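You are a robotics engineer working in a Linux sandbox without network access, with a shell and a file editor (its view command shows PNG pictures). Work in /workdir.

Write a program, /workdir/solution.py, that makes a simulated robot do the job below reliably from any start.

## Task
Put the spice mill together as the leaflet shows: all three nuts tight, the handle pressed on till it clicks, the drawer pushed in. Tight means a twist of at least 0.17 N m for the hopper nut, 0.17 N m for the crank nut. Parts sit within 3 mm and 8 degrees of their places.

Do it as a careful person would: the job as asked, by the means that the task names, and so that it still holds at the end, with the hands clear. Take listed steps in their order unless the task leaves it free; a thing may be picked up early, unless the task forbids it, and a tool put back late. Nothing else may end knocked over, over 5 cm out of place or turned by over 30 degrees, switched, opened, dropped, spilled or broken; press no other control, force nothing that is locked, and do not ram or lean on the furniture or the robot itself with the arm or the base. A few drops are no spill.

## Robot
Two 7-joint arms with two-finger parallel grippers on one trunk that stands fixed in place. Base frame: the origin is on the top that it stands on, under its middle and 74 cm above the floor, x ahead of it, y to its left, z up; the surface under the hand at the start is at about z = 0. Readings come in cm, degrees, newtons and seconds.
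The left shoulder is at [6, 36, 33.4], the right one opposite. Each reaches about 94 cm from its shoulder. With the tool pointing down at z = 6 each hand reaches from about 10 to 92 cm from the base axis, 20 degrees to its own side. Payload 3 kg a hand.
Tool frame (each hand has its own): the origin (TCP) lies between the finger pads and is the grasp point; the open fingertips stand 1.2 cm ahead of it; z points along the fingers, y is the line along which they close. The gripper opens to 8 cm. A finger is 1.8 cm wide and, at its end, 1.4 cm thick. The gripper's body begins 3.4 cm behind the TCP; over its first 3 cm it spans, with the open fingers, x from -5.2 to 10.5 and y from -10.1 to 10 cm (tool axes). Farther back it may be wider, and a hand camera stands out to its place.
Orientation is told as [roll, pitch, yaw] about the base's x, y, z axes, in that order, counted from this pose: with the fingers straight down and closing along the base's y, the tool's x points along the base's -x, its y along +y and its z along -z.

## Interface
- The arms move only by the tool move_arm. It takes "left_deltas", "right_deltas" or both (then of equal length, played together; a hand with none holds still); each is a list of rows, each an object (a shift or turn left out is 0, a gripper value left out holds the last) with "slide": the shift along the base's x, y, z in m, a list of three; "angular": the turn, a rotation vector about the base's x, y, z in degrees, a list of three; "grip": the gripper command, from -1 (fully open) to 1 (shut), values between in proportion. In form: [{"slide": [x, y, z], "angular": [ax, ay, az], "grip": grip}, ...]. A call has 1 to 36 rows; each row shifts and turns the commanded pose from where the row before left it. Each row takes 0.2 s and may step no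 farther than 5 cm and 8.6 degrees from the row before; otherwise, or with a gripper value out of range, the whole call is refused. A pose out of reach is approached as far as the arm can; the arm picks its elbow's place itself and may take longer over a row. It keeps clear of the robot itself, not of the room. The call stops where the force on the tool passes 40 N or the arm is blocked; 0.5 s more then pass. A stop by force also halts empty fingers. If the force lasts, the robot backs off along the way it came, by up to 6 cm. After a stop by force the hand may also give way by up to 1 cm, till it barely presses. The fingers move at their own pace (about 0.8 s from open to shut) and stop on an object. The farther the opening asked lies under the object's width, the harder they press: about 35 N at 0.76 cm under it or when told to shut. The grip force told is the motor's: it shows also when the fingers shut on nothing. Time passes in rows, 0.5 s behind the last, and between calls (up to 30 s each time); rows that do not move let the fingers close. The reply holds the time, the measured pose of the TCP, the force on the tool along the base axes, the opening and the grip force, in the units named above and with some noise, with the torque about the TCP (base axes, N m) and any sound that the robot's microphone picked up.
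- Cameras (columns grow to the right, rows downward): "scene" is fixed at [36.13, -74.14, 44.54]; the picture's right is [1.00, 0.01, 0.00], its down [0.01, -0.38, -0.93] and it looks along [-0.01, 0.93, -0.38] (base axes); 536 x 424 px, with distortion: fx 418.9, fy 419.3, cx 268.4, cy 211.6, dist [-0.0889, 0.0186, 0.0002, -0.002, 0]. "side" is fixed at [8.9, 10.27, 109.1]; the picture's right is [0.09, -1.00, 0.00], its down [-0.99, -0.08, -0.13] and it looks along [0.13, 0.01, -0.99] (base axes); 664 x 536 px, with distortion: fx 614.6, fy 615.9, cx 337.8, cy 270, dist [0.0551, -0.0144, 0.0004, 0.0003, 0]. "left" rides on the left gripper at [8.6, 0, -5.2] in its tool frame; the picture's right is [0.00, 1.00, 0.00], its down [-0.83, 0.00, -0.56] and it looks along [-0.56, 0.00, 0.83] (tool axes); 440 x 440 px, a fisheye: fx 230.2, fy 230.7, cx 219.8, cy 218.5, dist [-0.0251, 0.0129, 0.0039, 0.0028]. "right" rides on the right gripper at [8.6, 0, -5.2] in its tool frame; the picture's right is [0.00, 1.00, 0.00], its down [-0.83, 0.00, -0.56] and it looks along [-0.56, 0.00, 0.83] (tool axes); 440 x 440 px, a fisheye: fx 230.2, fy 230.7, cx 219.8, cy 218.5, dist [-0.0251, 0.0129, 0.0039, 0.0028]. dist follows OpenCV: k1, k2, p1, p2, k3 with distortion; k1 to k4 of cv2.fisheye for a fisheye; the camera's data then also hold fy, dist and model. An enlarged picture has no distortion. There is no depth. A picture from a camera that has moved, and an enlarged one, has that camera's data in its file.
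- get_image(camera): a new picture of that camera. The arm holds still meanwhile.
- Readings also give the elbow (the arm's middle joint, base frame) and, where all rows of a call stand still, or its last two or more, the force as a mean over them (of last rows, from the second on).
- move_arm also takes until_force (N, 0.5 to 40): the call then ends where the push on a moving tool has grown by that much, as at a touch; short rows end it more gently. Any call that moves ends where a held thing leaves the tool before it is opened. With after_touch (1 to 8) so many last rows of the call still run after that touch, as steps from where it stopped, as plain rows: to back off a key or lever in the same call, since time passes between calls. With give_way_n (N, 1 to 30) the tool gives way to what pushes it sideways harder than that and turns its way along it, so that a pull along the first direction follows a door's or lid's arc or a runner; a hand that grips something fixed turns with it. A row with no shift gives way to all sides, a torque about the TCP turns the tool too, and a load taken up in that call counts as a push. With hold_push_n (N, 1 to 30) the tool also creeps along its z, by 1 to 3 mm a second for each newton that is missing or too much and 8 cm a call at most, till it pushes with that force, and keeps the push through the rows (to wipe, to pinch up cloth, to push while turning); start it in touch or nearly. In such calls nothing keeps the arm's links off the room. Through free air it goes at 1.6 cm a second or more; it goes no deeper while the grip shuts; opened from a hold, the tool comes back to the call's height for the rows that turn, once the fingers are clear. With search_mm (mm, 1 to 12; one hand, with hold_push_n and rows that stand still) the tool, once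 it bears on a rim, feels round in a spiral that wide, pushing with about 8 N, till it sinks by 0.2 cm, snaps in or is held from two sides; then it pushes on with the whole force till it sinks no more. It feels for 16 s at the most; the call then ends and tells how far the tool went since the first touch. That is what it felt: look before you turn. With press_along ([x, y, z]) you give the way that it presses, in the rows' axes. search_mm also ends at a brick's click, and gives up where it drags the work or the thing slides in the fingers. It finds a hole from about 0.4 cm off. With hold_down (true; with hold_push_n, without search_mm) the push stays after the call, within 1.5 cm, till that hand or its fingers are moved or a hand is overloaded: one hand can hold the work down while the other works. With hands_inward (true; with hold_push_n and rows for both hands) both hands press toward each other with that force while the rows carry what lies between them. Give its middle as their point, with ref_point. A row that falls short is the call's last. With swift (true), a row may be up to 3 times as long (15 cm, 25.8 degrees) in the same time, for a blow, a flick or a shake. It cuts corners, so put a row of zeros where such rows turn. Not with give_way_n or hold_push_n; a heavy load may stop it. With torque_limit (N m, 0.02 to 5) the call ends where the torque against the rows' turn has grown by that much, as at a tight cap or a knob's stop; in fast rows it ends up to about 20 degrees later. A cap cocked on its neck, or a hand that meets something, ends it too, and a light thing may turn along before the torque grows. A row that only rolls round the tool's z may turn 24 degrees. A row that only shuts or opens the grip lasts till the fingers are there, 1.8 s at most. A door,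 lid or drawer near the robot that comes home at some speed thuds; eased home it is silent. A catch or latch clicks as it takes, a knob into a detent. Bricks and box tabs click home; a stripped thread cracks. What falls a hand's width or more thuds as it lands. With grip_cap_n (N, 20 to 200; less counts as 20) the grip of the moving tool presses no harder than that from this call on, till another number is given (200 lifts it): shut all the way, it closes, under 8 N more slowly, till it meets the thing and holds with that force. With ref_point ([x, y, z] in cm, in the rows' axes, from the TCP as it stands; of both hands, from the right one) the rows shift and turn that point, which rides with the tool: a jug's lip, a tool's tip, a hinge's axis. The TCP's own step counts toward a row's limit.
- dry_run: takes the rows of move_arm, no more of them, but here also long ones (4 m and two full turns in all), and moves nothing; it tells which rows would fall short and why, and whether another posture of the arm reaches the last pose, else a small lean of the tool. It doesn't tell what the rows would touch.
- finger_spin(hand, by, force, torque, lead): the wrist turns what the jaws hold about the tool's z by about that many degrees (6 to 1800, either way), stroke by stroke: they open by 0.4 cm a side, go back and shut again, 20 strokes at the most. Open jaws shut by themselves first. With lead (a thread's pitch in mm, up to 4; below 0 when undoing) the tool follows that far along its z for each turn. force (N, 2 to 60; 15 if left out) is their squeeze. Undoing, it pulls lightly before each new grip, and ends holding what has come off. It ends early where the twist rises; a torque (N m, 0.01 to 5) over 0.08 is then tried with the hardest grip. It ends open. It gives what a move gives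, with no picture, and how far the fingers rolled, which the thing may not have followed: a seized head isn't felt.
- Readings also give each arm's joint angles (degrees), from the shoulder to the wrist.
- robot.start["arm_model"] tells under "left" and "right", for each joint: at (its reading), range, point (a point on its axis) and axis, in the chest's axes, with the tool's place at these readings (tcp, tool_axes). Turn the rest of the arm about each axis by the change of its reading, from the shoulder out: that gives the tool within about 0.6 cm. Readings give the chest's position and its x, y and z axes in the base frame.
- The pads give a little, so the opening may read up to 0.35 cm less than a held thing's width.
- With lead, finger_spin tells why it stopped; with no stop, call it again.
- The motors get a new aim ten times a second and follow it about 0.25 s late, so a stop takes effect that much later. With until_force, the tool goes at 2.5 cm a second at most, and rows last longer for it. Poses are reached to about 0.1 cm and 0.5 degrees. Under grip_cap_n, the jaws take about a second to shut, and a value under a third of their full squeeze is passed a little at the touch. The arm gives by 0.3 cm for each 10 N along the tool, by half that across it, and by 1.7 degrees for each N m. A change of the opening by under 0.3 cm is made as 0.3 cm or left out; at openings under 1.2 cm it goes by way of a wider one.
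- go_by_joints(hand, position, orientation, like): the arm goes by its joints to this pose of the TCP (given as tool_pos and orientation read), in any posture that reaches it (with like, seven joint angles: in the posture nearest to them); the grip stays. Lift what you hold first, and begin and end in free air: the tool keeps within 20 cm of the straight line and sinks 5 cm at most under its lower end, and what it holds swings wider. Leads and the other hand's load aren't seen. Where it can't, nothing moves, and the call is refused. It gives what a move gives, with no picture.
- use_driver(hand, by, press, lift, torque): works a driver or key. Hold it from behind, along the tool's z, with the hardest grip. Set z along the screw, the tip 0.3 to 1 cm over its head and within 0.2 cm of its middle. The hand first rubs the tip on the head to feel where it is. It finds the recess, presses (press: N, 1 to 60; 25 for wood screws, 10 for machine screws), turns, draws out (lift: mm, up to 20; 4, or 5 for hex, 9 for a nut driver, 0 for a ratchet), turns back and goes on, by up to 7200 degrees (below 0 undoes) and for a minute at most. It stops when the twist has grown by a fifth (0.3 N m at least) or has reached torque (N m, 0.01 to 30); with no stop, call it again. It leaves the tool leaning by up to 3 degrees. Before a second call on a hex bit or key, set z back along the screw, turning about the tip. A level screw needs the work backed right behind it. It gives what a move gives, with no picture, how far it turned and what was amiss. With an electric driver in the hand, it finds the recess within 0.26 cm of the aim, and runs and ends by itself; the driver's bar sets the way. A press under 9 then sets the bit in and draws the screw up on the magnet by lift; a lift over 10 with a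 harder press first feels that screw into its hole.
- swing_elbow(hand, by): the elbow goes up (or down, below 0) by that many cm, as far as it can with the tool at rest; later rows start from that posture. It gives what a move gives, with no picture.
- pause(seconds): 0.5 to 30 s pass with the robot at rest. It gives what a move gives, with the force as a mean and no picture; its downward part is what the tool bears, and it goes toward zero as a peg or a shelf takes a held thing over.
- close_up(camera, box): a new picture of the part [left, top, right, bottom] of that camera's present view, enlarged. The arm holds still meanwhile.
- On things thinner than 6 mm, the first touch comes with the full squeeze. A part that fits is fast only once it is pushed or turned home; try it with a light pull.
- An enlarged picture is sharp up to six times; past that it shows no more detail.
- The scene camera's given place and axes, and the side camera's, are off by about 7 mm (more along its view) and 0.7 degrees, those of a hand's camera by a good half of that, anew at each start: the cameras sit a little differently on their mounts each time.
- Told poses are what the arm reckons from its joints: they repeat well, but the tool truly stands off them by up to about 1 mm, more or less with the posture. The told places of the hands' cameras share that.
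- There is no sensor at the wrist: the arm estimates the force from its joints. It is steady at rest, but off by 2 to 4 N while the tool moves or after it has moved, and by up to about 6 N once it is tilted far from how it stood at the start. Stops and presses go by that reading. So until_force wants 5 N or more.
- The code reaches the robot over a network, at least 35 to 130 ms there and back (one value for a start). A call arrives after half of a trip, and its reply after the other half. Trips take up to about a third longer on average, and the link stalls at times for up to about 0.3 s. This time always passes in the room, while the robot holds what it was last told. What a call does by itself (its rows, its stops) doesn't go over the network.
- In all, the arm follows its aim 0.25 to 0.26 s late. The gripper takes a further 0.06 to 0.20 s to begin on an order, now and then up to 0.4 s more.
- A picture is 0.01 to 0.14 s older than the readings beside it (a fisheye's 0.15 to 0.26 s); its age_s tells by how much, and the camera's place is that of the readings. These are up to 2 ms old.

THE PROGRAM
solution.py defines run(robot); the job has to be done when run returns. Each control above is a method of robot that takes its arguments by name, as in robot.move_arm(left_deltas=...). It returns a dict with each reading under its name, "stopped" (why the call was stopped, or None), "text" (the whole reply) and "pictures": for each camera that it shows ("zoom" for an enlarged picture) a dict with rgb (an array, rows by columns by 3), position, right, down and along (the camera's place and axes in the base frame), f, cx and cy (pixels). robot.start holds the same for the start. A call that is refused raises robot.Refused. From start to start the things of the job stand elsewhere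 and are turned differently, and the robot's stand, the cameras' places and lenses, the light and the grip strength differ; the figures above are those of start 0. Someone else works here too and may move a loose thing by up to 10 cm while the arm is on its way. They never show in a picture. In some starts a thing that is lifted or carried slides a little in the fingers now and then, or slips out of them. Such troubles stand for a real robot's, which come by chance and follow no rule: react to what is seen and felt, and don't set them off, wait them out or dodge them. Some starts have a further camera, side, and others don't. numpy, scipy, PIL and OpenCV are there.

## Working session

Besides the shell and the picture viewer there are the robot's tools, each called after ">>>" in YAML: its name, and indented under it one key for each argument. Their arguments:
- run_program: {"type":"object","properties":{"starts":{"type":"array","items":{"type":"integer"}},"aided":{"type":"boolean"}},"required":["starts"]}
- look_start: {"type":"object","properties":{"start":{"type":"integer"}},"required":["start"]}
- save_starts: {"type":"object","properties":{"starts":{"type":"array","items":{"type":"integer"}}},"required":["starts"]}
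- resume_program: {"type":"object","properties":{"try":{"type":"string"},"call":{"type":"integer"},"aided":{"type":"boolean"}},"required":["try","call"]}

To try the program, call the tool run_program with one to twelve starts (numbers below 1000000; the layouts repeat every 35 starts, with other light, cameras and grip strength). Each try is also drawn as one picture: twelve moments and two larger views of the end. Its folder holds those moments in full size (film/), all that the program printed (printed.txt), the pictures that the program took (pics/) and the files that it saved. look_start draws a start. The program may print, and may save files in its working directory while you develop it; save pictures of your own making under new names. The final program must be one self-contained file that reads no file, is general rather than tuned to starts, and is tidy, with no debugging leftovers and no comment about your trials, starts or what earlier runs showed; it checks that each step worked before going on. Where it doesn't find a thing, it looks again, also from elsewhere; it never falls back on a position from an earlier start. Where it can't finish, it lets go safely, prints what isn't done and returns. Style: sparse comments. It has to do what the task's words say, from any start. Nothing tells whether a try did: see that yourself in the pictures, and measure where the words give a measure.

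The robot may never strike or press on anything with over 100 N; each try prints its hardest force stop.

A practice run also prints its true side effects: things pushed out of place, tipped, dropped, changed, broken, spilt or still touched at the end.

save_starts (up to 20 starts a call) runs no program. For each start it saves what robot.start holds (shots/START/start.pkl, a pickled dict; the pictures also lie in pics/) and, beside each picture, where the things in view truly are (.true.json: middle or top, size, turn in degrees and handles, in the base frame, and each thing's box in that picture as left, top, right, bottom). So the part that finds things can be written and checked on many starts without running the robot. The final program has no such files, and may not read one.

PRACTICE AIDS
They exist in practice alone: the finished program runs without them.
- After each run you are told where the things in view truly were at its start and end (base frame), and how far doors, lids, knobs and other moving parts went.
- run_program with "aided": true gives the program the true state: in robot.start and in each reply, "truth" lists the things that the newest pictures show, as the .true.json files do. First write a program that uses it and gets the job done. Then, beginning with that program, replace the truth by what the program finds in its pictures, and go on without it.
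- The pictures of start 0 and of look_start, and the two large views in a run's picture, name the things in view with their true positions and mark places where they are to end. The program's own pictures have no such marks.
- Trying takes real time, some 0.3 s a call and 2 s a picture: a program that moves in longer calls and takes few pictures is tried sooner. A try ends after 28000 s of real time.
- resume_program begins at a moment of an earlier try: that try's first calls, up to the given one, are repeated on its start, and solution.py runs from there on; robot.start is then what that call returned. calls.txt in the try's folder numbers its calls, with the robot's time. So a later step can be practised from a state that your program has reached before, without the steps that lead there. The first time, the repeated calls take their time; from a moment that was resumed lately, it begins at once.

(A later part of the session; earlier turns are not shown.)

```bash
cd /workdir && cat src/e_robot.py src/f_look.py
```

```text
# ---------------------------------------------------------------- the robot

CAMERA = frame((8.6, 0, -5.2), unit(np.array([[0, 1, 0], [-0.827, 0, -0.562], [-0.562, 0, 0.827]])).T)


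def opening(width):
    return float(np.clip(1 - width / 4, -1, 1))


class Hand:
    def __init__(self, cell, name):
        start = cell.robot.start
        self.cell, self.name = cell, name
        self.arm = Kinematics(start['arm_model'][name], np.array(start['chest position']))
        self.mount = np.eye(4)
        self.held, self.grasp, self.span = None, None, 0.0
        self.way_out = []

    def read(self, what):
        return np.array(self.cell.state[f'{self.name}_{what}'], float)

    @property
    def other(self):
        return next(hand for hand in self.cell.hands if hand is not self)

    @property
    def q(self):
        return self.read('joint angles')

    @property
    def width(self):
        return float(self.read('width'))

    @property
    def pose(self):
        roll, pitch, yaw = self.read('orientation')
        return at(*self.read('tool_pos'), yaw, pitch, roll) @ DOWN

    def riders(self, width=None):
        spheres = finger_spheres(self.width if width is None else width)
        if self.held:
            load = self.held.kind.spheres
            spheres = np.r_[spheres, np.c_[apply(self.grasp, load[:, :3]), load[:, 3]]]
        return spheres

    def room(self, width=None, without=(), alone=False):
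        """This arm's room; alone: as it will be once the other arm is parked."""
        other = self.other
        centres, radii = other.arm.spheres(other.home if alone else other.q, other.riders())
        return Room(self.arm, self.riders(width), self.cell.blocks(without), self.cell.stand, (centres[0], radii))

    def rows(self, T, step=3.0, swing=7.0):
        now = self.pose
        shift, swivel = T[:3, 3] - now[:3, 3], turn_between(now, T)
        count = int(max(norm(shift) / step, norm(swivel) / swing)) + 1
        return [{'slide': list(shift / count / 100), 'angular': list(swivel / count)}] * count

    def move(self, control, **arguments):
        reply = self.cell.call(control, **arguments)
        if self.held and abs(self.width - self.span) > 0.12: log('WIDTH', self.span, self.width)  #D
        if self.held and ('left the tool' in str(reply['stopped']) or self.width < min(0.15, self.span - 0.15)):
            part, self.held = self.held, None
            part.pose = self.pose @ self.grasp
            raise Failed(f'the {part.kind.name} slipped out of the fingers')
        return reply

    def play(self, rows, **options):
        for i in range(0, len(rows), 36):
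            reply = self.move('move_arm', **{f'{self.name}_deltas': rows[i:i + 36]}, **options)
            if reply['stopped']:
                break
        return reply

    def line(self, T, step=3.0, swing=7.0):
        stopped = self.play(self.rows(T, step, swing))['stopped']
        if stopped or norm((self.pose - T)[:3, 3]) > 1:
            raise Failed(f"the {self.name} hand did not get there: {stopped or 'out of reach'}")

    def touch(self, T, step, force):
        """Goes toward T and tells whether it met something on the way."""
        return bool(self.play(self.rows(T, step), until_force=force)['stopped'])

    def settle(self, T):
        """Goes to T and takes up what friction in the joints leaves over."""
        self.line(T, 2.0)
        for _ in range(4):
            now = self.pose
            if norm(T[:3, 3] - now[:3, 3]) < 0.05 and norm(turn_between(now, T)) < 0.4:
                break
            self.line(blend(now, T, 0.6))

    def grip(self, width, **options):
        return self.play([{'grip': opening(width)}], **options)

    def hop(self, q, T=None):
        T = self.arm.tool(q) if T is None else T
        angles = Rotation.from_matrix((T @ DOWN)[:3, :3]).as_euler('xyz', degrees=True)
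        try:
            stopped = self.move('go_by_joints', hand=self.name, position=T[:3, 3].tolist(),
                                orientation=angles.tolist(), like=q.tolist())['stopped']
        except self.cell.robot.Refused as why:
            log('REFUSED', self.name, why, self.q, q.round(1), self.other.q)  #D
            for share in np.linspace(self.q, q, 5)[1:]:
                self.line(self.arm.tool(share))
        else:
            if stopped:
                raise Failed(f'the {self.name} arm was stopped: {stopped}')

    def travel(self, goal, T=None, without=()):
        """Goes to these joint angles round whatever is in the way."""
        last, self.way_out = self.q, []
        for point in self.room(without=without).path(last, goal):
            count = int(np.abs(point - last)[:6].max() / 60) + 1
            for q in np.linspace(last, point, count + 1)[1:]:
                self.hop(q, T if np.allclose(q, goal) else None)
            last = point
        self.way_out = [self.pose]
        watch(self.cell)  #D

    def back_out(self):
        """Returns to where the last travel ended."""
        while self.way_out:
            self.line(self.way_out.pop(), 1.5)

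    @property
    def screens(self):
        screens = [(gripper_mesh(self.width), self.pose)]
        return screens + [(self.held.kind.mesh, self.pose @ self.grasp)] if self.held else screens

    def picture(self):
        return View(self.cell.call('get_image', camera=self.name)['pictures'][self.name], self.mount)

    def zoom(self, points, margin=1.0):
        """An enlarged picture that holds these points."""
        wide = self.cell.lenses[self.name]
        local = apply(inv(self.pose @ CAMERA @ self.mount), points)
        uv = wide.pixels(local)
        half = np.ptp(uv, axis=0).max() / 2 + margin * wide.focal[0] / norm(local).min()
        half = int(np.clip(half, wide.size[0] / 12, wide.size[0] * 0.33))
        middle = np.clip((uv.min(0) + uv.max(0)) / 2, half, wide.size - half).astype(int)
        box = [*(middle - half).tolist(), *(middle + half).tolist()]
        return View(self.cell.call('close_up', camera=self.name, box=box)['pictures']['zoom'], self.mount)


class Cell:
    """The robot and what it knows of the table."""

    def __init__(self, robot):
        self.robot, self.state = robot, robot.start
        self.hands = [Hand(self, name) for name in HANDS]
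        self.stand = stand_blocks([hand.arm.shoulder for hand in self.hands])
        self.lenses = {name: View(picture) for name, picture in robot.start['pictures'].items()}
        self.parts, self.sides = {}, {-1: 66, 1: 66}
        for hand in self.hands:
            T = at(36, 48 * np.sign(hand.arm.shoulder[1]), 42) @ DOWN
            postures = hand.arm.postures(T)
            hand.home = postures[(hand.arm.awkwardness(postures) + norm(postures - hand.q) / 300).argmin()]

    @property
    def case(self):
        return self.parts['case']

    @property
    def loose(self):
        return [part for part in self.parts.values() if part.kind.holds and part.seat is None]

    def place(self, part, pose):
        """Notes a part's pose; the case takes the fitted parts along."""
        part.pose = pose
        for other in self.parts.values() if part.kind is CASE else ():
            if other.seat is not None:
                other.pose = pose @ other.seat

    def call(self, control, **arguments):
        reply = getattr(self.robot, control)(**arguments)
        if 'left_tool_pos' in reply:
            self.state = reply
        dbg_call(self, control, arguments, reply)  #D
        return reply

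    def blocks(self, without=()):
        """The things on the table, and the sides, of which no more is known to be free than the parts need."""
        known = [part for part in self.parts.values() if part.pose is not None]
        held = [hand.held for hand in self.hands]
        for side in (-1, 1):
            self.sides[side] = max([self.sides[side]] + [side * part.middle[1] + 14 for part in known])
        return [slab(150, 50, 0, 150, y=side * (y + 50)) for side, y in self.sides.items()] + [
            blk for part in known if part not in without and part not in held for blk in part.blocks]


# ---------------------------------------------------------------- looking

def back(T, by):
    return T @ at(z=-by)


def park(hand):
    if np.abs(hand.q - hand.home).max() > 15:
        hand.travel(hand.home)


def screens_for(hand, part):
    others = [p for p in hand.cell.parts.values() if p not in (part, hand.held) and p.pose is not None
              and p.kind is not LEAFLET and norm(p.middle - part.middle) < p.kind.radius + part.kind.radius + 3]
    return hand.screens + [(p.kind.mesh, p.pose) for p in others]


def sight(hand, part, reach=0.8):
    """Measures a part that stands near where it is thought to be."""
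    kind, screens = part.kind, screens_for(hand, part)
    view = hand.zoom(part.points, reach + 0.3)
    swing = min(np.degrees(reach / kind.radius), 15) if kind.period or abs(part.pose[2, 2]) < 0.5 else 0
    centre, T = at(*part.middle), shifted(part.pose, -part.pose[2, 3] * Z * (kind is CASE))
    poses = [centre @ at(yaw=a) @ inv(centre) @ T for a in np.unique(np.linspace(-swing, swing, 5))]
    found = search(view, kind.mesh, poses, grid(reach, reach / 6), reach / 6, screens)
    score, pose = refine([view], kind.mesh, found[0][1] if found else T, (0.3, 0.3, 0.05, 0, 0, swing), 0.2, screens,
                         pivot=kind.middle)
    log('sight', kind.name, round(score, 2), fmt(pose), 'moved', fmt(inv(part.pose) @ pose))  #D
    dbg('sight ' + kind.name, view, [(kind.mesh, pose)], screens, kind=kind.name, tool=hand.pose, w=hand.width)  #D
    if score < kind.sure:
        raise Failed(f'the {kind.name} is not where it was')
    hand.cell.place(part, pose)


def offset_along(hand, part, way, reach):
    """How far a fitted part stands off its seat along this way; infinite if it is not seen there."""
    mesh, screens = part.kind.mesh, screens_for(hand, part)
    view = hand.zoom(np.r_[part.points, part.points + reach * way], 0.6)
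    found = search(view, mesh, [part.pose], np.arange(-0.2, reach, 0.1)[:, None] * way, 0.12, screens, 2)
    spread = (*(0.06 + 0.2 * np.abs(way)), 1, 1, 2)
    score, pose = max([(0.0, part.pose)] + [refine([view], mesh, T, spread, 0.15, screens) for _, T in found], key=best)
    log('offset', part.kind.name, round(score, 2), fmt(inv(part.pose) @ pose))  #D
    dbg('seat ' + part.kind.name, view, [(mesh, pose)], screens, kind=part.kind.name, tool=hand.pose, w=hand.width)  #D
    return (pose - part.pose)[:3, 3] @ way if score >= part.kind.sure else np.inf


def inspect(hand):
    """Measures how the held part sits in the fingers, and tells whether it is seen well."""
    part, tool = hand.held, hand.pose
    T, screens = tool @ hand.grasp, hand.screens[:1]
    points = apply(T, part.kind.mesh.points)
    view = hand.zoom(points, 0.6)

    def fitted(T, swing):
        spread, pivot = (0.2, 0.1, 0.2, 1, swing, 2), apply(inv(T), tool[:3, 3])
        return refine([view], part.kind.mesh, T, spread, 0.25, screens, tool[:3, :3], pivot)

    score, part.pose = fitted(T, 2)
    for enough, reach, swing in ((part.kind.sure + 0.18, 1.2, 30), (part.kind.sure, 4, 90)):
        if score < enough:
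            view = view if reach < 2 else hand.zoom(points, reach)
            poses = [tool @ at(pitch=pitch) @ hand.grasp for pitch in range(-swing, swing + 1, 5)]
            found = search(view, part.kind.mesh, poses, grid(reach, 0.15, (tool[:3, 0], tool[:3, 2])), 0.15, screens, 3)
            others = [fitted(pose, 4) for _, pose in found]
            score, part.pose = max([(score, part.pose)] + [(s - 0.05, pose) for s, pose in others], key=best)
    log('inspect', part.kind.name, round(score, 2), 'change', fmt(inv(tool) @ part.pose @ inv(hand.grasp)))  #D
    dbg('held ' + part.kind.name, view, [(part.kind.mesh, part.pose)], screens, kind=part.kind.name, tool=tool, w=hand.width)  #D
    if score >= part.kind.sure:
        hand.grasp = inv(tool) @ part.pose
    return score >= part.kind.sure


def calibrate(hand):
    """Finds the camera's true place on the hand from views of the case."""
    cell, case = hand.cell, hand.cell.parts['case']
    park(hand.other)
    room, views = hand.room(), []
    plans = [(T, room.follow([T])) for T in (at(*case.pose[:2, 3] + (x, 0), 24) @ DOWN for x in (0, -4, 4))]
    T, (_, (q,)) = min((plan for plan in plans if plan[1]), key=lambda plan: plan[1][0])
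    hand.travel(q, T)
    first = hand.q
    for last in sorted((-160, -45, 70), key=lambda a: abs(a - first[6])):
        hand.travel(np.r_[hand.q[:6], last])
        views.append(hand.zoom(case.points, 2))
    hand.line(shifted(hand.pose, -9 * unit((hand.arm.shoulder - T[:3, 3]) * (0, 1, 0))))
    views.append(hand.zoom(case.points, 2))
    x = None
    for reach in (1.2, 0.3):
        x, score = fit(views, CASE.mesh, lambda x, _: case.pose @ at(x[6], x[7], 0, x[8]), [0.5] * 8 + [2], reach,
                       mount_of=lambda x: nudge(x[:6]), start=x)
    hand.mount = nudge(x[:6])
    cell.place(case, case.pose @ at(x[6], x[7], 0, x[8]))
    log('calibrated', hand.name, x.round(3), round(score, 2))  #D
```

```bash
cd /workdir && cat src/g_move.py src/k_run.py
```

```text
# ---------------------------------------------------------------- picking and placing

AWKWARD = 3.5
Move = collections.namedtuple('Move', 'cost hand grasp width q_from goal q_to')
# How a part is fitted on a base: its seats there, the pitches of the grasp, and the offsets it passes on its way.
Fitting = collections.namedtuple('Fitting', 'base seats pitches way')


@functools.cache
def grasps(kind, pitches, spare=False):
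    """The tool's poses on the part, with its width there, to which the open fingers come without meeting it."""
    found = []
    for (hold, width), pitch in itertools.product(kind.holds + kind.spare * spare, pitches):
        grasp = hold @ at(pitch=pitch) @ DOWN @ at(z=-0.35)
        front = [(x, side * (kind.spread(width) / 2 + y), z) for x in (-1, 0, 1) for side in (-1, 1)
                 for y, z in ((0.1, 1.25), (0.7, 1.25), (1.35, 1.25), (2.2, -0.7), (2.8, -1.8))]
        front += [(x, y, -3.2) for x in (-2, 0, 2) for y in range(-10, 11)]
        if not kind.mesh.hides(apply(grasp, -80 * Z), apply(grasp, front)).any():
            found.append((grasp, width))
    return found


def off_table(grasp, *poses):
    """The grasp, raised on the part till the fingertips clear the table with the part at each of these poses."""
    for pose in poses:
        T = pose @ grasp
        lowest = T[2, 3] + 1.2 * T[2, 2] - 0.9 * abs(T[2, 0]) - 3 * abs(T[2, 1])
        grasp = inv(pose) @ shifted(T, max(0, 0.15 - lowest) * Z)
    return grasp


def lift_off(part, pose, T):
    """Where the tool goes from T once it holds the part at this pose: off the mill or out of the holder straight up."""
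    if pose[2, 3] > 5:
        return shifted(T, max(17.5 - pose[2, 3], 3) * Z)
    return shifted(T, 5 * Z) if part.kind is SPINDLE else shifted(back(T, 4), Z)


def reach_for(room, part, pose, grasp):
    """Cost and postures for reaching to the part at this pose and away again, or None."""
    T = pose @ grasp
    if T[2, 2] < -0.2 and abs(T[2, 1]) < 0.15:
        return room.follow([back(T, 6), shifted(T, 0.3 * Z), lift_off(part, pose, T)])


def retreat(T):
    return shifted(back(T, 5), 2 * Z)


def way_in(fitting, seat, grasp):
    poses = [fitting.base.pose @ at(*offset) @ seat @ grasp for offset in fitting.way]
    return poses + [retreat(poses[-1])]


def plan_fitting(cell, part, pose, fitting):
    """The best way to take the part from this pose straight to the case, or None."""
    moves = []
    for hand in cell.hands:
        rooms, at_seat = {}, {}
        for grasp, width in grasps(part.kind, fitting.pitches):
            room = rooms.setdefault(width, hand.room(part.kind.spread(width), (part,), alone=True))
            grasp = off_table(grasp, pose)
            pick = reach_for(room, part, pose, grasp)
            for seat in fitting.seats if pick else ():
                key = (width, *(seat @ grasp).round(2).ravel())
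                if key not in at_seat:
                    at_seat[key] = room.follow(way_in(fitting, seat, grasp))
                if at_seat[key]:
                    cost, postures = at_seat[key]
                    cost += pick[0] + norm(pick[1][-1] - postures[0]) / 250 + 1 + grasp[2, 2] + width / 10
                    cost += part.grudge(hand, grasp)
                    moves.append(Move(cost, hand, grasp, width, pick[1][0], seat, postures[0]))
    return min(moves, key=best, default=None)


def plan_delivery(hand, fitting):
    """The best way to fit the part as it sits in the fingers, or None."""
    part, grasp, width = hand.held, inv(hand.grasp), hand.span
    hand.held = None
    room = hand.room(width + 1, (part,), alone=True)
    hand.held = part
    plans = [(seat, room.follow(way_in(fitting, seat, grasp))) for seat in fitting.seats]
    return min((Move(plan[0] + norm(plan[1][0] - hand.q) / 100, hand, grasp, width, None, seat, plan[1][0])
                for seat, plan in plans if plan), key=best, default=None)


def free_spots(cell, part, reserved=()):
    """A few places on the table with room for the part and a hand."""
    spots = np.array([(x, y, 0) for x in range(16, 50, 2) for y in range(-44, 46, 2)], float)
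    room = np.min([block_distance(blk, spots + h * Z) + (3 if blk[0][2, 3] + blk[1][2] < 2.6 else 0)
                   for blk in [*cell.blocks((part,)), *cell.stand, *reserved] for h in (1, 8)], 0) - part.kind.radius
    worth = np.where(room > 4.5, np.minimum(room, 11) - norm(spots - part.middle) / 12, -np.inf)
    for _ in range(5):
        if np.isfinite(worth.max()):
            spot = spots[worth.argmax()]
            yield spot
            worth[norm(spots - spot) < 14] = -np.inf


def rests_for(part, pose):
    """The rests that are no less upright than this pose, the most upright first."""
    return [rest for rest in sorted(part.kind.rests, key=lambda T: -T[2, 2]) if rest[2, 2] > pose[2, 2] - 0.3]


def plan_puts(room, part, grasp, rest, spot):
    for goal in (at(*spot, yaw) @ rest for yaw in range(0, 360, 30)):
        put = reach_for(room, part, goal, grasp)
        if put:
            yield put[0], goal, put[1][-1]


def plan_shifts(cell, part, pose, reserved=()):
    """Ways to set the part down elsewhere."""
    picks = []
    for hand in cell.hands:
        for grasp, width in grasps(part.kind, range(0, 360, 10), True):
            if (pose @ grasp)[2, 2] < -0.2:
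                room = hand.room(part.kind.spread(width), (part,), alone=True)
                pick = reach_for(room, part, pose, off_table(grasp, pose))
                if pick:
                    extra = 1 + (pose @ grasp)[2, 2] + part.grudge(hand, grasp)
                    picks.append((pick[0] + extra, extra, hand, grasp, width, room))
    picks.sort(key=best)
    for rest, spot in itertools.product(rests_for(part, pose), free_spots(cell, part, reserved)):
        moves = []
        usable = [p for p in picks if (rest @ p[3])[2, 2] < -0.2 and abs((rest @ p[3])[2, 1]) < 0.15]
        for _, extra, hand, grasp, width, room in usable[:8]:
            grasp = off_table(grasp, pose, rest)
            pick = reach_for(room, part, pose, grasp)
            for cost, goal, q in plan_puts(room, part, grasp, rest, spot) if pick else ():
                cost += pick[0] + extra + norm(pick[1][-1] - q) / 250
                moves.append(Move(cost, hand, grasp, width, pick[1][0], goal, q))
        yield from sorted(moves, key=best)[:2]


def plan_shift(cell, part, pose, fitting, depth):
    """A move on the table after which the part can be fitted with at most depth more such moves."""
    plans = []
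    for move in itertools.islice(plan_shifts(cell, part, pose), 12):
        then = plan_shift(cell, part, move.goal, fitting, depth - 1) if depth else \
            plan_fitting(cell, part, move.goal, fitting)
        if then:
            plans.append(move._replace(cost=move.cost + then.cost))
        if len(plans) == (1 if depth else 6):
            break
    return min(plans, key=best, default=None)


def take(part, move):
    hand = move.hand
    park(hand.other)
    part.tried.append((hand, move.grasp))
    hand.grip(part.kind.spread(move.width))
    hand.travel(move.q_from, back(part.pose @ move.grasp, 6))
    sight(hand, part)
    T = part.pose @ move.grasp
    hand.line(back(T, 3))
    if hand.touch(T, 0.5, 12) and norm((hand.pose - T)[:3, 3]) > 0.5:
        raise Failed(f'the fingers met something at the {part.kind.name}')
    hand.settle(T)
    hand.grip(0)
    log('gripped', brief(hand.cell.state, hand.name))  #D
    if not -0.45 < hand.width - move.width < 0.3:
        hand.grip(part.kind.spread(move.width))
        raise Failed(f'the fingers missed the {part.kind.name}')
    hand.held, hand.grasp, hand.span = part, inv(hand.pose) @ part.pose, hand.width
    hand.grasp[1, 3] = inv(move.grasp)[1, 3]
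    hand.way_out = [lift_off(part, part.pose, hand.pose)]
    hand.back_out()
    inspect(hand)


def let_go(hand, pose, width, away):
    """Leaves the held part at this pose and takes the open hand away from it."""
    hand.held.pose, hand.held = pose, None
    hand.grip(min(width, 8))
    hand.way_out = [away]
    hand.back_out()


def put(hand, goal, q):
    part = hand.held
    hand.travel(q, lift_off(part, goal, goal @ inv(hand.grasp)))
    inspect(hand)
    T = goal @ inv(hand.grasp)
    if not hand.touch(shifted(T, Z), 0.5, 10):
        hand.touch(shifted(T, -0.1 * Z), 0.2, 6)
    log('put', brief(hand.cell.state, hand.name))  #D
    let_go(hand, goal, part.kind.spread(hand.span), back(hand.pose, 6))


def set_down(hand):
    """Puts the held part on the table, to be taken anew."""
    part, hand.held = hand.held, None
    room = hand.room(part.kind.spread(hand.span), (part,))
    hand.held = part
    for rest, spot in itertools.product(rests_for(part, DOWN), free_spots(hand.cell, part)):
        plans = list(plan_puts(room, part, off_table(inv(hand.grasp), rest), rest, spot))
        if plans:
            return put(hand, *min(plans, key=lambda plan: plan[0] + norm(plan[2] - hand.q) / 100)[1:])
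    raise Failed(f'no place to put the {part.kind.name} down')


def put_aside(cell, part, reserved):
    """Takes a loose part out of the reserved blocks; tells whether there was a way."""
    move = min(itertools.islice(plan_shifts(cell, part, part.pose, reserved), 6), key=best, default=None)
    if move:
        log('aside', part.kind.name, fmt(move.goal))  #D
        take(part, move)
        put(move.hand, move.goal, move.q_to)
    return bool(move)


def fetch(cell, part, fitting):
    """Brings the part before its seat, setting it down on the way if it needs another grasp."""
    move = None
    for hand in cell.hands:
        if hand.held is part:
            move = plan_delivery(hand, fitting)
            if not move:
                set_down(hand)
    for _ in range(0 if move else 6):
        move = plan_fitting(cell, part, part.pose, fitting)
        shifts = (plan_shift(cell, part, part.pose, fitting, depth) for depth in range(1 if move else 3))
        shift = None if move and move.cost < AWKWARD else next(filter(None, shifts), None)
        if move and not (shift and shift.cost < move.cost):
            log('fit plan', part.kind.name, move.hand.name, round(move.cost, 2), move.width, fmt(move.grasp @ DOWN))  #D
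            take(part, move)
            break
        move = None
        if shift:
            log('shift plan', part.kind.name, shift.hand.name, round(shift.cost, 2), fmt(part.pose @ shift.grasp @ DOWN), fmt(shift.goal))  #D
            take(part, shift)
            put(shift.hand, shift.goal, shift.q_to)
            continue
        neighbours = sorted((gap(other.blocks, part.points), i) for i, other in enumerate(cell.loose) if other is not part)
        if not any(put_aside(cell, cell.loose[i], [post(8, 0, 5, *part.middle[:2])]) for d, i in neighbours if d < 12):
            break
    if not move:
        raise Failed(f'no way to bring the {part.kind.name} to its place')
    move.hand.travel(move.q_to, way_in(fitting, move.goal, move.grasp)[0])
    return move


def line_up(move, base, offset):
    """Holds the part at this offset from its seat, going by pictures of both; returns the tool's pose at the seat."""
    hand, name = move.hand, move.hand.held.kind.name
    for reach in (0.8, 0.4):
        sight(hand, base, reach)
        if not inspect(hand):
            raise Failed(f'the {name} is not seen well in the fingers')
        slip = hand.grasp @ move.grasp
        if norm(slip[:3, 3]) > 0.8 or norm(turn_between(np.eye(4), slip)) > 10:
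            raise Failed(f'the {name} has shifted in the fingers')
        hand.settle(base.pose @ at(*offset) @ move.goal @ inv(hand.grasp))
    hand.way_out.append(hand.pose)
    log('aligned', brief(hand.cell.state, hand.name))  #D
    return base.pose @ move.goal @ inv(hand.grasp)


def feel_in(hand, T, slack=0.35):
    """Lowers the held part till the tool is at T, feeling round where it bears on a rim."""
    hand.touch(shifted(T, -0.15 * Z), 0.15, 6)
    log('lowered', (hand.pose - T)[:3, 3].round(2), brief(hand.cell.state, hand.name))  #D
    for _ in range(2):
        if (hand.pose - T)[2, 3] > slack:
            hand.play([{}] * 5, hold_push_n=8, search_mm=3, press_along=[0, 0, -1])
            log('felt', (hand.pose - T)[:3, 3].round(2), brief(hand.cell.state, hand.name))  #D
    if (hand.pose - T)[2, 3] > slack:
        raise Failed(f'the {hand.held.kind.name} does not go in')


# ---------------------------------------------------------------- the job

STEPS = [
    ('room round the case', 'case', make_room),
    ('spindle in its bearing', 'spindle', fit_spindle),
    ('burr ring in its pocket', 'burr ring', fit_ring),
    ('hopper on the case', 'hopper', fit_hopper),
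    ('first hopper nut tight', 'hopper nut', fit_hopper_nut),
    ('second hopper nut tight', 'hopper nut 2', fit_hopper_nut),
    ('collar on the spindle', 'collar', fit_collar),
    ('crank on the square', 'crank', fit_crank),
    ('crank nut tight', 'crank nut', fit_crank_nut),
    ('crank along the case', 'crank', point_crank),
    ('handle pressed on', 'handle', fit_handle),
    ('crank still along the case', 'crank', point_crank),
    ('drawer pushed in', 'drawer', fit_drawer),
]


def withdraw(cell):
    """Takes both hands out of the work, opening the fingers if they hold no loose part."""
    for hand in cell.hands:
        with contextlib.suppress(Failed):
            if hand.way_out and not hand.held and hand.width > 0.5:
                hand.grip(min(hand.width + 1, 8))
            hand.back_out()


def recover(cell, part, tries):
    withdraw(cell)
    holder = next((hand for hand in cell.hands if hand.held), None)
    if holder and tries % 2 == 0:
        set_down(holder)
    find_again(cell, part)


def carry_out(cell, part, step):
    for tries in range(7):
        try:
            if tries:
                recover(cell, part, tries)
            return step(cell, part)
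        except Failed as why:
            print(f'trying again: {why}')
            log('FAILED', why)  #D
    raise Failed('too many tries')


def clear_away(cell):
    withdraw(cell)
    for hand in cell.hands:
        with contextlib.suppress(Failed):
            if hand.held:
                set_down(hand)
            park(hand)


def assemble(cell, steps):
    while steps:
        _, name, step = steps[0]
        log('STEP', steps[0][0])  #D
        carry_out(cell, cell.parts[name], step)
        steps.pop(0)
        checkpoint(cell, str(len(STEPS) - len(steps)))  #D


def run(robot):
    cell, steps = Cell(robot), list(STEPS)
    try:
        survey(cell)
        assemble(cell, steps)
    except Failed as why:
        print(f'stopping: {why}')
    clear_away(cell)
    print('not done: ' + ', '.join(title for title, _, _ in steps) if steps else 'the spice mill is together')
```

```bash
cd /workdir && cat src/h_steps.py src/i_drawer.py
```

```text
# ---------------------------------------------------------------- parts that are set on from above

THREAD, LEAD, CRANK_FOOT = 0.6, 0.1, 14.35


def from_above(base, seat, kind, pitches, high, low=0.0):
    seats = [seat @ at(yaw=yaw) for yaw in range(0, 360, kind.period or 20)]
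    return Fitting(base, seats, pitches, [(0, 0, high), (0, 0, low + 0.4)])


def drop_in(cell, part, fitting, near):
    """Lowers the part on its seat from a height near it, and returns the move with the part still in the hand."""
    move = fetch(cell, part, fitting)
    T = line_up(move, fitting.base, (0, 0, near))
    feel_in(move.hand, shifted(T, (fitting.way[-1][2] - 0.4) * Z))
    return move


def leave(move, base):
    hand, part = move.hand, move.hand.held
    part.seat = inv(hand.cell.case.pose) @ base.pose @ move.goal
    let_go(hand, base.pose @ move.goal, move.width + 0.9, retreat(hand.pose))


def check_seat(hand, part, slack=0.25):
    """Looks whether the part is down on its seat; if not, it counts as loose again."""
    height = offset_along(hand, part, Z, 2.5)
    tlog(hand.cell, part)  #D
    if height > slack:
        part.seat, part.pose = None, shifted(part.pose, min(height, 2.5) * Z)
        raise Failed(f'the {part.kind.name} does not sit in its place')


def fit_spindle(cell, part):
    move = drop_in(cell, part, from_above(cell.case, at(z=BEARING - 0.95), SPINDLE, (0, 20, -20, 70), 5), 1.5)
    leave(move, cell.case)
    check_seat(move.hand, part, 0.4)


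def fit_ring(cell, part):
    move = drop_in(cell, part, from_above(cell.case, at(z=6.95), RING, (45,), 10.5, 1.2), 2.3)
    leave(move, cell.case)
    check_seat(move.hand, part, 0.4)


def fit_hopper(cell, part):
    move = drop_in(cell, part, from_above(cell.case, at(z=CASE_TOP), HOPPER, (0, 20), 9), 3.7)
    leave(move, cell.case)
    check_seat(move.hand, part, 0.4)


def fit_collar(cell, part):
    move = drop_in(cell, part, from_above(cell.case, at(z=13.1), COLLAR, (0, 20), 5.5), 3.6)
    leave(move, cell.case)
    check_seat(move.hand, part, 0.4)


def hover(cell, point):
    """Brings the handier hand upright over this point and returns it."""
    plans = []
    for hand in cell.hands:
        room = hand.room(alone=True)
        for T in (at(*point, yaw) @ DOWN for yaw in range(0, 360, 30)):
            plan = room.follow([T])
            if plan:
                plans.append((plan[0] + norm(plan[1][0] - hand.q) / 60, hand, T, plan[1][0]))
    if not plans:
        raise Failed('no hand gets over the mill')
    _, hand, T, q = min(plans, key=best)
    park(hand.other)
    hand.travel(q, T)
    return hand


def measure_square(hand):
    """Measures how the spindle's square is turned."""
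    spindle = hand.cell.parts['spindle']
    view, screens = hand.zoom(apply(spindle.pose, [8 * Z, 11 * Z]), 0.6), screens_for(hand, spindle)
    score, pose = max((refine([view], SPINDLE.mesh, spindle.pose @ at(yaw=yaw), (0.05, 0.05, 0.05, 0, 0, 10), 0.15, screens)
                       for yaw in range(0, 90, 15)), key=best)
    log('square', round(score, 2), round(yaw_of(inv(spindle.pose) @ pose), 1))  #D
    dbg('square', view, [(SPINDLE.mesh, pose)], screens)  #D
    spindle.seat = spindle.seat @ at(yaw=yaw_of(inv(spindle.pose) @ pose))
    spindle.pose = hand.cell.case.pose @ spindle.seat


def fit_crank(cell, part):
    for hand in cell.hands:
        if hand.held:
            set_down(hand)
    measure_square(hover(cell, cell.case.pose[:3, 3] + 21 * Z))
    square = at(z=CRANK_FOOT, yaw=yaw_of(cell.parts['spindle'].seat))
    fitting = from_above(cell.case, square, SPINDLE, (0,), 4)
    leave(drop_in(cell, part, fitting, 2.3), cell.case)
    tlog(cell, part)  #D


def fit_handle(cell, part):
    crank = cell.parts['crank']
    move = drop_in(cell, part, from_above(crank, at(STUD_X, 0, 0.78), HANDLE, (0, 20, 50, 70, 80, 90), 4, 1.0), 2.0)
    for push in (15, 21, 28):
        text = move.hand.play([{}] * 12, hold_push_n=push, press_along=[0, 0, -1])['text']
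        log('pressed', push, brief(cell.state, move.hand.name))  #D
        if 'snap' in text or 'click' in text:
            leave(move, crank)
            offset_along(move.hand, part, Z, 2)  #D
            tlog(cell, part, crank)  #D
            return
    raise Failed('the handle does not click')


# ---------------------------------------------------------------- nuts

def set_nut(cell, part, seat):
    """Sets a nut on the start of its thread."""
    move = drop_in(cell, part, from_above(cell.case, seat, part.kind, (0,), 4, THREAD), 1.9)
    leave(move, cell.case)
    part.to_turn = 360 * THREAD / LEAD
    check_seat(move.hand, part, THREAD + 0.4)


def roll(angle, step):
    count = int(abs(angle) / step - 1e-6) + 1
    return [{'angular': [0, 0, angle / count]}] * count


def plan_strokes(room, centre, swing):
    """The best turn of the tool for strokes about this centre, as (cost, pose, posture above it, swing), or None."""
    plans = []
    for yaw in range(0, 360, 15):
        T = at(*centre, yaw) @ DOWN
        plan = room.follow([shifted(T, 5 * Z), T, T @ at(yaw=-swing), T @ at(yaw=swing)])
        if plan:
            plans.append((plan[0], T, plan[1][0], swing))
    return min(plans, key=best, default=None)


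def nut_centre(nut):
    return nut.pose[:3, 3] + (1.7 if nut.kind is CAP else 1.5) * Z


def choose_turner(cell, nut):
    """The hand that turns this nut best, and its plan of strokes."""
    for swing in (45, 30, 20):
        plans = [(hand, plan_strokes(hand.room(3.4, (nut,), alone=True), nut_centre(nut), swing)) for hand in cell.hands]
        plans = [(plan[0] + norm(plan[2] - hand.q) / 100, hand, plan) for hand, plan in plans if plan]
        if plans:
            return min(plans, key=best)[1:]
    raise Failed(f'no way to turn the {nut.kind.name}')


def over_nut(hand, strokes):
    hand.grip(3.4)
    hand.travel(strokes[2], shifted(strokes[1], 5 * Z))


def run_down(hand, nut, middle, swing):
    """Turns a nut in strokes about the tool's pose middle; tells whether it stands, with the pads slipping round it."""

    def rolled():
        return swing - wrap(yaw_of(hand.pose) - yaw_of(middle))

    def stroke(grip, angle, step, **options):
        if rolled() > 5:
            hand.play([{'grip': opening(3.4)}] + roll(rolled(), 22))
        rows = hand.rows(blend(hand.pose, middle @ at(yaw=-swing), 0.7))
        return hand.play(rows + [{'grip': grip}] + roll(-angle, step), **options)

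    def twists(grip):
        stroke(grip, 5, 5)
        felt = [hand.read('moment')[2]]
        while rolled() < min(2 * swing, 60) - 3 and hand.width > 1.8:
            felt.append(hand.play(roll(-5, 5))[f'{hand.name}_moment'][2])
        log('twists', np.round(felt, 2), np.mean(felt).round(2), hand.width)  #D
        return np.mean(felt)

    for _ in range(8):
        while nut.to_turn > -20:
            stroke(1, min(2 * swing, nut.to_turn + 30), 15, torque_limit=0.7)
            nut.to_turn -= max(rolled(), 10)
            log('stroke', round(nut.to_turn), brief(hand.cell.state, hand.name))  #D
            if hand.width < 1.8:
                return False
            middle = shifted(middle, 0.4 * (hand.pose - middle)[:3, 3] * (1, 1, 0))
        idle = twists(opening(3.4))
        if twists(1) - idle > 0.09 or hand.width < 1.8:
            return hand.width > 1.8
        nut.to_turn = 60
    return False


def screw(hand, nut, strokes):
    over_nut(hand, strokes)
    sight(hand, hand.cell.case)
    middle = frame(nut_centre(nut), strokes[1][:3, :3])
    hand.settle(shifted(middle, 2.5 * Z))
    if hand.touch(middle, 0.5, 10) and norm((hand.pose - middle)[:3, 3]) > 0.5:
        raise Failed(f'the fingers met something at the {nut.kind.name}')
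    tight = run_down(hand, nut, middle, strokes[3])
    hand.grip(3.4)
    hand.line(back(hand.pose, 5))
    hand.way_out = []
    sight(hand, hand.cell.case)
    height = offset_along(hand, nut, Z, 1.2)
    tlog(hand.cell, nut)  #D
    if height == np.inf:
        nut.seat = None
    if not tight or height > 0.3:
        raise Failed(f'the {nut.kind.name} is not tight on its seat')


def fit_hopper_nut(cell, part):
    if part.seat is None:
        taken = [other.seat[0, 3] for other in cell.parts.values() if other.kind is NUT and other.seat is not None]
        set_nut(cell, part, at(-taken[0] if taken else STUD_X, 0, 9.1))
    hand, strokes = choose_turner(cell, part)
    park(hand.other)
    screw(hand, part, strokes)


def plan_stop(cell, cap):
    """Poses for one hand to stand in the crank's way while the other turns the crank nut."""
    crank, stops = cell.parts['crank'], []
    for hand in cell.hands:
        room = hand.room(0, alone=True)
        for yaw, tilt, flip in itertools.product(range(0, 360, 15), (60, 75, 90), (0, 180)):
            T = at(*cap.pose[:2, 3], 0, yaw) @ at(7, 0, 14.1, pitch=tilt) @ at(yaw=flip) @ DOWN
            plan = abs(wrap(yaw - yaw_of(crank.pose))) > 35 and room.follow([back(T, 6), T])
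            if plan:
                stops.append((plan[0], hand, T, plan[1]))
    stops.sort(key=best)
    for swing in (45, 30):
        plans = []
        for cost, helper, T, postures in stops[:40]:
            room = helper.other.room(3.4, (cap,))
            centres, radii = helper.arm.spheres(postures[-1], finger_spheres(0))
            room.other = centres[0], radii
            strokes = plan_strokes(room, nut_centre(cap), swing)
            if strokes:
                plans.append((cost + strokes[0], helper, T, postures[0], strokes))
            if len(plans) == 6:
                break
        if plans:
            return min(plans, key=best)[1:]
    raise Failed('no way to hold the crank')


def fit_crank_nut(cell, part):
    if part.seat is None:
        set_nut(cell, part, at(z=15.15))
    measure_crank(hover(cell, cell.case.pose[:3, 3] + 22 * Z))
    helper, T, q, strokes = plan_stop(cell, part)
    log('stop', helper.name, fmt(T @ DOWN), q.round(), strokes[3], fmt(strokes[1] @ DOWN))  #D
    park(helper.other)
    helper.grip(0)
    helper.travel(q, back(T, 6))
    helper.touch(T, 0.5, 10)
    part.to_turn += (yaw_of(cell.parts['crank'].pose) - heading((T - part.pose)[:3, 3]) - 12) % 360
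    screw(helper.other, part, strokes)
    helper.back_out()


def measure_crank(hand):
    """Measures which way the fitted crank points."""
    cell, crank = hand.cell, hand.cell.parts['crank']
    hub = cell.case.pose @ at(z=CRANK_FOOT)
    view = hand.zoom(apply(hub, lifted(circle(8.5), 1)))
    handle = cell.parts['handle']
    screens = [(mesh, T) for mesh, T in screens_for(hand, crank) if mesh is not HANDLE.mesh]
    mesh = CRANK.mesh if handle.seat is None else CRANK.mesh.joined(HANDLE.mesh, at(STUD_X, 0, 0.75))
    poses = [hub @ at(yaw=yaw, pitch=droop) for yaw in range(0, 360, 4) for droop in (0, 5, 11)]
    found = search(view, mesh, poses, grid(0.2, 0.2), 0.25, screens, 3)
    score, pose = max((refine([view], mesh, T, (0.1, 0.1, 0.1, 2, 2, 4), 0.3, screens) for _, T in found), key=best)
    log('crank', round(score, 2), fmt(inv(hub) @ pose))  #D
    dbg('crank', view, [(mesh, pose)], screens)  #D
    if score < CRANK.sure:
        raise Failed('the crank is not seen on the spindle')
    crank.seat = at(z=CRANK_FOOT, yaw=yaw_of(inv(hub) @ pose))
    if handle.seat is not None:
        handle.seat = crank.seat @ at(STUD_X, 0, 0.75)
    cell.place(cell.case, cell.case.pose)
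    return yaw_of(crank.seat)


def point_crank(cell, crank):
    """Swings the crank by its tight nut till it points along the case."""
    hand, strokes = choose_turner(cell, cell.parts['crank nut'])
    _, middle, _, swing = strokes
    park(hand.other)
    over_nut(hand, strokes)
    for _ in range(4):
        angle = measure_crank(hand)
        if abs(angle) < 3.5:
            return
        count = int(abs(angle) / 2 / swing) + 1
        for _ in range(count):
            hand.line(middle @ at(yaw=-angle / count / 2), 1.0, 8)
            hand.play([{'grip': 1}] + roll(-angle / count, 8) + [{}, {'grip': opening(3.4)}])
        hand.line(shifted(middle, 5 * Z))
    raise Failed('the crank does not point along the case')


# ---------------------------------------------------------------- the drawer

DRAWER_SEAT, DRAWER_OUT, DRAWER_HALF = at(0, FRONT, SILL), 10.2, 5.0


def drawer_fitting(cell):
    way = [(0, -DRAWER_OUT, 3), (0, -DRAWER_OUT, 0.15), (0, -DRAWER_HALF, 0.15)]
    return Fitting(cell.case, [DRAWER_SEAT], (-30, -15, 0, 15, 30, 45), way)


def pressing(point, way, R):
    """The tool's pose with these axes at which the shut fingers, going this way, meet a face at this point."""
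    spheres = finger_spheres(0)
    tips = spheres[spheres[:, 2] > -1]
    reach = ((tips[:, :3] - 0.6 * Z) @ R.T @ way + tips[:, 3]).max()
    return frame(point - reach * way - 0.6 * R[:, 2], R)


def plan_closing(cell):
    """The best way to push the drawer home by its knob, as (cost, hand, pose when it is home, posture), or None."""
    case, plans = cell.case.pose, []
    way, knob = case[:3, 1], apply(case @ DRAWER_SEAT, (0, -2.85, 1.92))
    for hand in cell.hands:
        room = hand.room(0, (cell.parts['drawer'],), alone=True)
        for yaw, tilt, lean in itertools.product((90, 270, 0, 180), (15, 30, 45, 60), (0, -30, 30)):
            T = pressing(knob, way, (case @ at(pitch=lean) @ at(roll=tilt) @ at(yaw=yaw) @ DOWN)[:3, :3])
            start = shifted(T, -(DRAWER_HALF + 1.5) * way)
            plan = room.follow([shifted(start, 4 * Z), start, shifted(T, 0.2 * way)])
            if plan:
                plans.append((plan[0] + abs(lean) / 100 + (yaw % 180 == 0) * 0.3, hand, T, plan[1][0]))
    return min(plans, key=best, default=None)


def start_drawer(cell, part):
    """Slides the drawer half way in."""
    fitting = drawer_fitting(cell)
    move = fetch(cell, part, fitting)
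    hand, way = move.hand, cell.case.pose[:3, 1]
    T = shifted(line_up(move, cell.case, fitting.way[1]), 0.15 * Z - DRAWER_HALF * way)
    hand.touch(T, 0.3, 8)
    log('slid', (hand.pose - T)[:3, 3].round(2), brief(cell.state, hand.name))  #D
    out = DRAWER_HALF + (T - hand.pose)[:3, 3] @ way
    if out > DRAWER_HALF + 0.6:
        raise Failed('the drawer does not go in')
    part.seat = at(y=-out) @ DRAWER_SEAT
    let_go(hand, cell.case.pose @ part.seat, move.width + 1.2, retreat(hand.pose))
    tlog(cell, part)  #D


def fit_drawer(cell, part):
    if part.seat is None:
        start_drawer(cell, part)
    plan = plan_closing(cell)
    if not plan:
        raise Failed('no way to push the drawer')
    _, hand, T, q = plan
    way = cell.case.pose[:3, 1]
    start = shifted(T, -(DRAWER_HALF + 1.5) * way)
    park(hand.other)
    hand.grip(0)
    hand.travel(q, shifted(start, 4 * Z))
    hand.line(start, 1.0)
    hand.touch(shifted(T, 0.6 * way), 0.2, 10)
    log('closed', (hand.pose - T)[:3, 3] @ way, brief(cell.state, hand.name), fmt(inv(cell.case.pose) @ T @ DOWN))  #D
    part.seat = DRAWER_SEAT
    part.pose = cell.case.pose @ part.seat
    hand.way_out.append(start)
    hand.back_out()
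    hand.grip(8)
    sight(hand, cell.case)
    out = offset_along(hand, part, -way, DRAWER_HALF + 1)
    tlog(cell, part)  #D
    if out > 0.2:
        raise Failed('the drawer is not home')


# ---------------------------------------------------------------- making room round the case

def has_room(cell, pose):
    """Whether the mill can be built and its drawer put in with the case at this pose."""
    if not 25 < pose[0, 3] < 46 or min(norm((pose[:3, 3] - hand.arm.shoulder)[:2]) for hand in cell.hands) < 27:
        return False
    lane = np.concatenate([apply(pose @ at(y=-out) @ DRAWER_SEAT, DRAWER.mesh.points) for out in (3, 7, DRAWER_OUT)])
    if gap(cell.stand + cell.parts['holder'].blocks + cell.parts['leaflet'].blocks, lane) < 3:
        return False
    parts = cell.parts
    cell.parts = {'case': Part(MILL, pose), 'drawer': Part(DRAWER), 'holder': parts['holder'], 'leaflet': parts['leaflet']}
    try:
        fitting = drawer_fitting(cell)
        plans = [hand.room(DRAWER.spread(width), alone=True).follow(way_in(fitting, DRAWER_SEAT, grasp))
                 for hand in cell.hands for grasp, width in grasps(DRAWER, fitting.pitches)]
        return sum(plan[0] < 2.5 for plan in plans if plan) >= 2 and bool(plan_closing(cell))
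    finally:
        cell.parts = parts


def swept(route):
    outline = np.concatenate([lifted(oblong(9.5, 6.6), 0.5), lifted(oblong(8.7, 5.5), CASE_TOP)])
    outline = np.linspace(outline, outline[[1, 2, 3, 0, 5, 6, 7, 4]], 12).reshape(-1, 3)
    return np.concatenate([apply(blend(A, B, s), outline) for A, B in zip(route, route[1:])
                           for s in np.linspace(0, 1, int(norm((A - B)[:3, 3]) / 1.5) + 2)])


def plan_room(cell):
    """The easiest route for the case to a place with room, and the loose parts that lie in its way."""
    start, plans = cell.case.pose, []
    loose = [part for part in cell.loose if part.kind is not SPINDLE]
    fixed = [cell.stand, cell.parts['holder'].blocks, cell.parts['leaflet'].blocks]
    things = fixed + [part.blocks for part in loose]
    now = np.array([gap(blocks, swept([start, start])) for blocks in things])
    for shift in grid(26, 2):
        goal = shifted(start, shift)
        if 26 < goal[0, 3] < 45:
            crowded = [gap(blocks, swept([goal, goal])) for blocks in things] < np.minimum(now - 0.3, 4)
            for via in ([], [shifted(start, shift * X)], [shifted(start, shift * Y)]) if not crowded[:3].any() else ():
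                route = [start, *via, goal]
                points = swept(route)
                hit = crowded | ([gap(blocks, points) for blocks in things] < np.minimum(now - 0.3, 1.8))
                if not hit[:3].any():
                    length = np.abs(shift).sum() + 1 if via else norm(shift)
                    plans.append((length + 10 * hit.sum(), route, list(itertools.compress(loose, hit[3:]))))
    suits = {}
    for _, route, in_way in sorted(plans, key=best):
        goal = route[-1]
        key = tuple(goal[:2, 3].round(1))
        if key not in suits:
            suits[key] = all(has_room(cell, shifted(goal, error)) for error in (0 * X, X, -X, Y, -Y))
        if suits[key] and plan_drag(cell, route):
            return route, in_way
    raise Failed('there is no place with room for the mill')


def plan_drag(cell, route):
    """A hand, its pose on the case and its first posture for drawing the case along this route, or None."""
    plans = []
    for hand, yaw in itertools.product(cell.hands, range(30, 360, 60)):
        hook = at(z=CASE_TOP - 0.15, yaw=yaw) @ DOWN
        poses = [pose @ hook for pose in route]
        plan = hand.room(1.3, (cell.case,), alone=True).follow([back(poses[0], 6), *poses, back(poses[-1], 6)])
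        if plan:
            plans.append((plan[0], hand, hook, plan[1][0]))
    return min(plans, key=best, default=None)


def drag_case(cell, route):
    """Draws the bare case along by two fingers in its pocket, lifting them where they begin to wedge it down."""
    _, hand, hook, q = plan_drag(cell, route)
    park(hand.other)
    hand.grip(0)
    hand.travel(q, back(cell.case.pose @ hook, 6))
    sight(hand, cell.case)
    T = cell.case.pose @ hook
    hand.line(back(T, 2.5))
    if hand.touch(T, 0.4, 10) and norm((hand.pose - T)[:3, 3]) > 0.5:
        raise Failed('the fingers do not go into the pocket')
    hand.settle(T)
    hand.grip(1.3)
    hand.way_out = []
    for pose in route[1:]:
        for _ in range(int(norm((pose @ hook - hand.pose)[:2, 3]) * 2) + 4):
            left = (pose @ hook - hand.pose)[:3, 3] * (1, 1, 0)
            if norm(left) < 0.3:
                break
            rise = np.clip(0.025 * (hand.read('force')[2] + 3), -0.1, 0.4) - max(0, (hand.pose - T)[2, 3] - 0.5)
            hand.play([{'slide': list((unit(left) * min(norm(left), 1) + rise * Z) / 300)}] * 3)
            log('drag', brief(cell.state, hand.name))  #D
    cell.place(cell.case, shifted(cell.case.pose, (hand.pose - T)[:3, 3] * (1, 1, 0)))
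    hand.grip(0)
    hand.play([{'slide': [0, 0, 0.01]}] * 6)
    sight(hand, cell.case, 1.5)


def make_room(cell, case):
    for _ in range(10):
        if has_room(cell, case.pose):
            return
        route, in_way = plan_room(cell)
        log('room', [T[:2, 3].round().tolist() for T in route], [part.kind.name for part in in_way])  #D
        if not in_way:
            drag_case(cell, route)
            continue
        reserved = [block(blend(A, B, s) @ at(z=5), (9.5, 6.6, 5)) for A, B in zip(route, route[1:]) for s in (0.3, 0.6, 1)]
        if not any(put_aside(cell, part, reserved) for part in in_way):
            raise Failed(f'the {in_way[0].kind.name} cannot be put aside')
    raise Failed('there is no room round the case')
```

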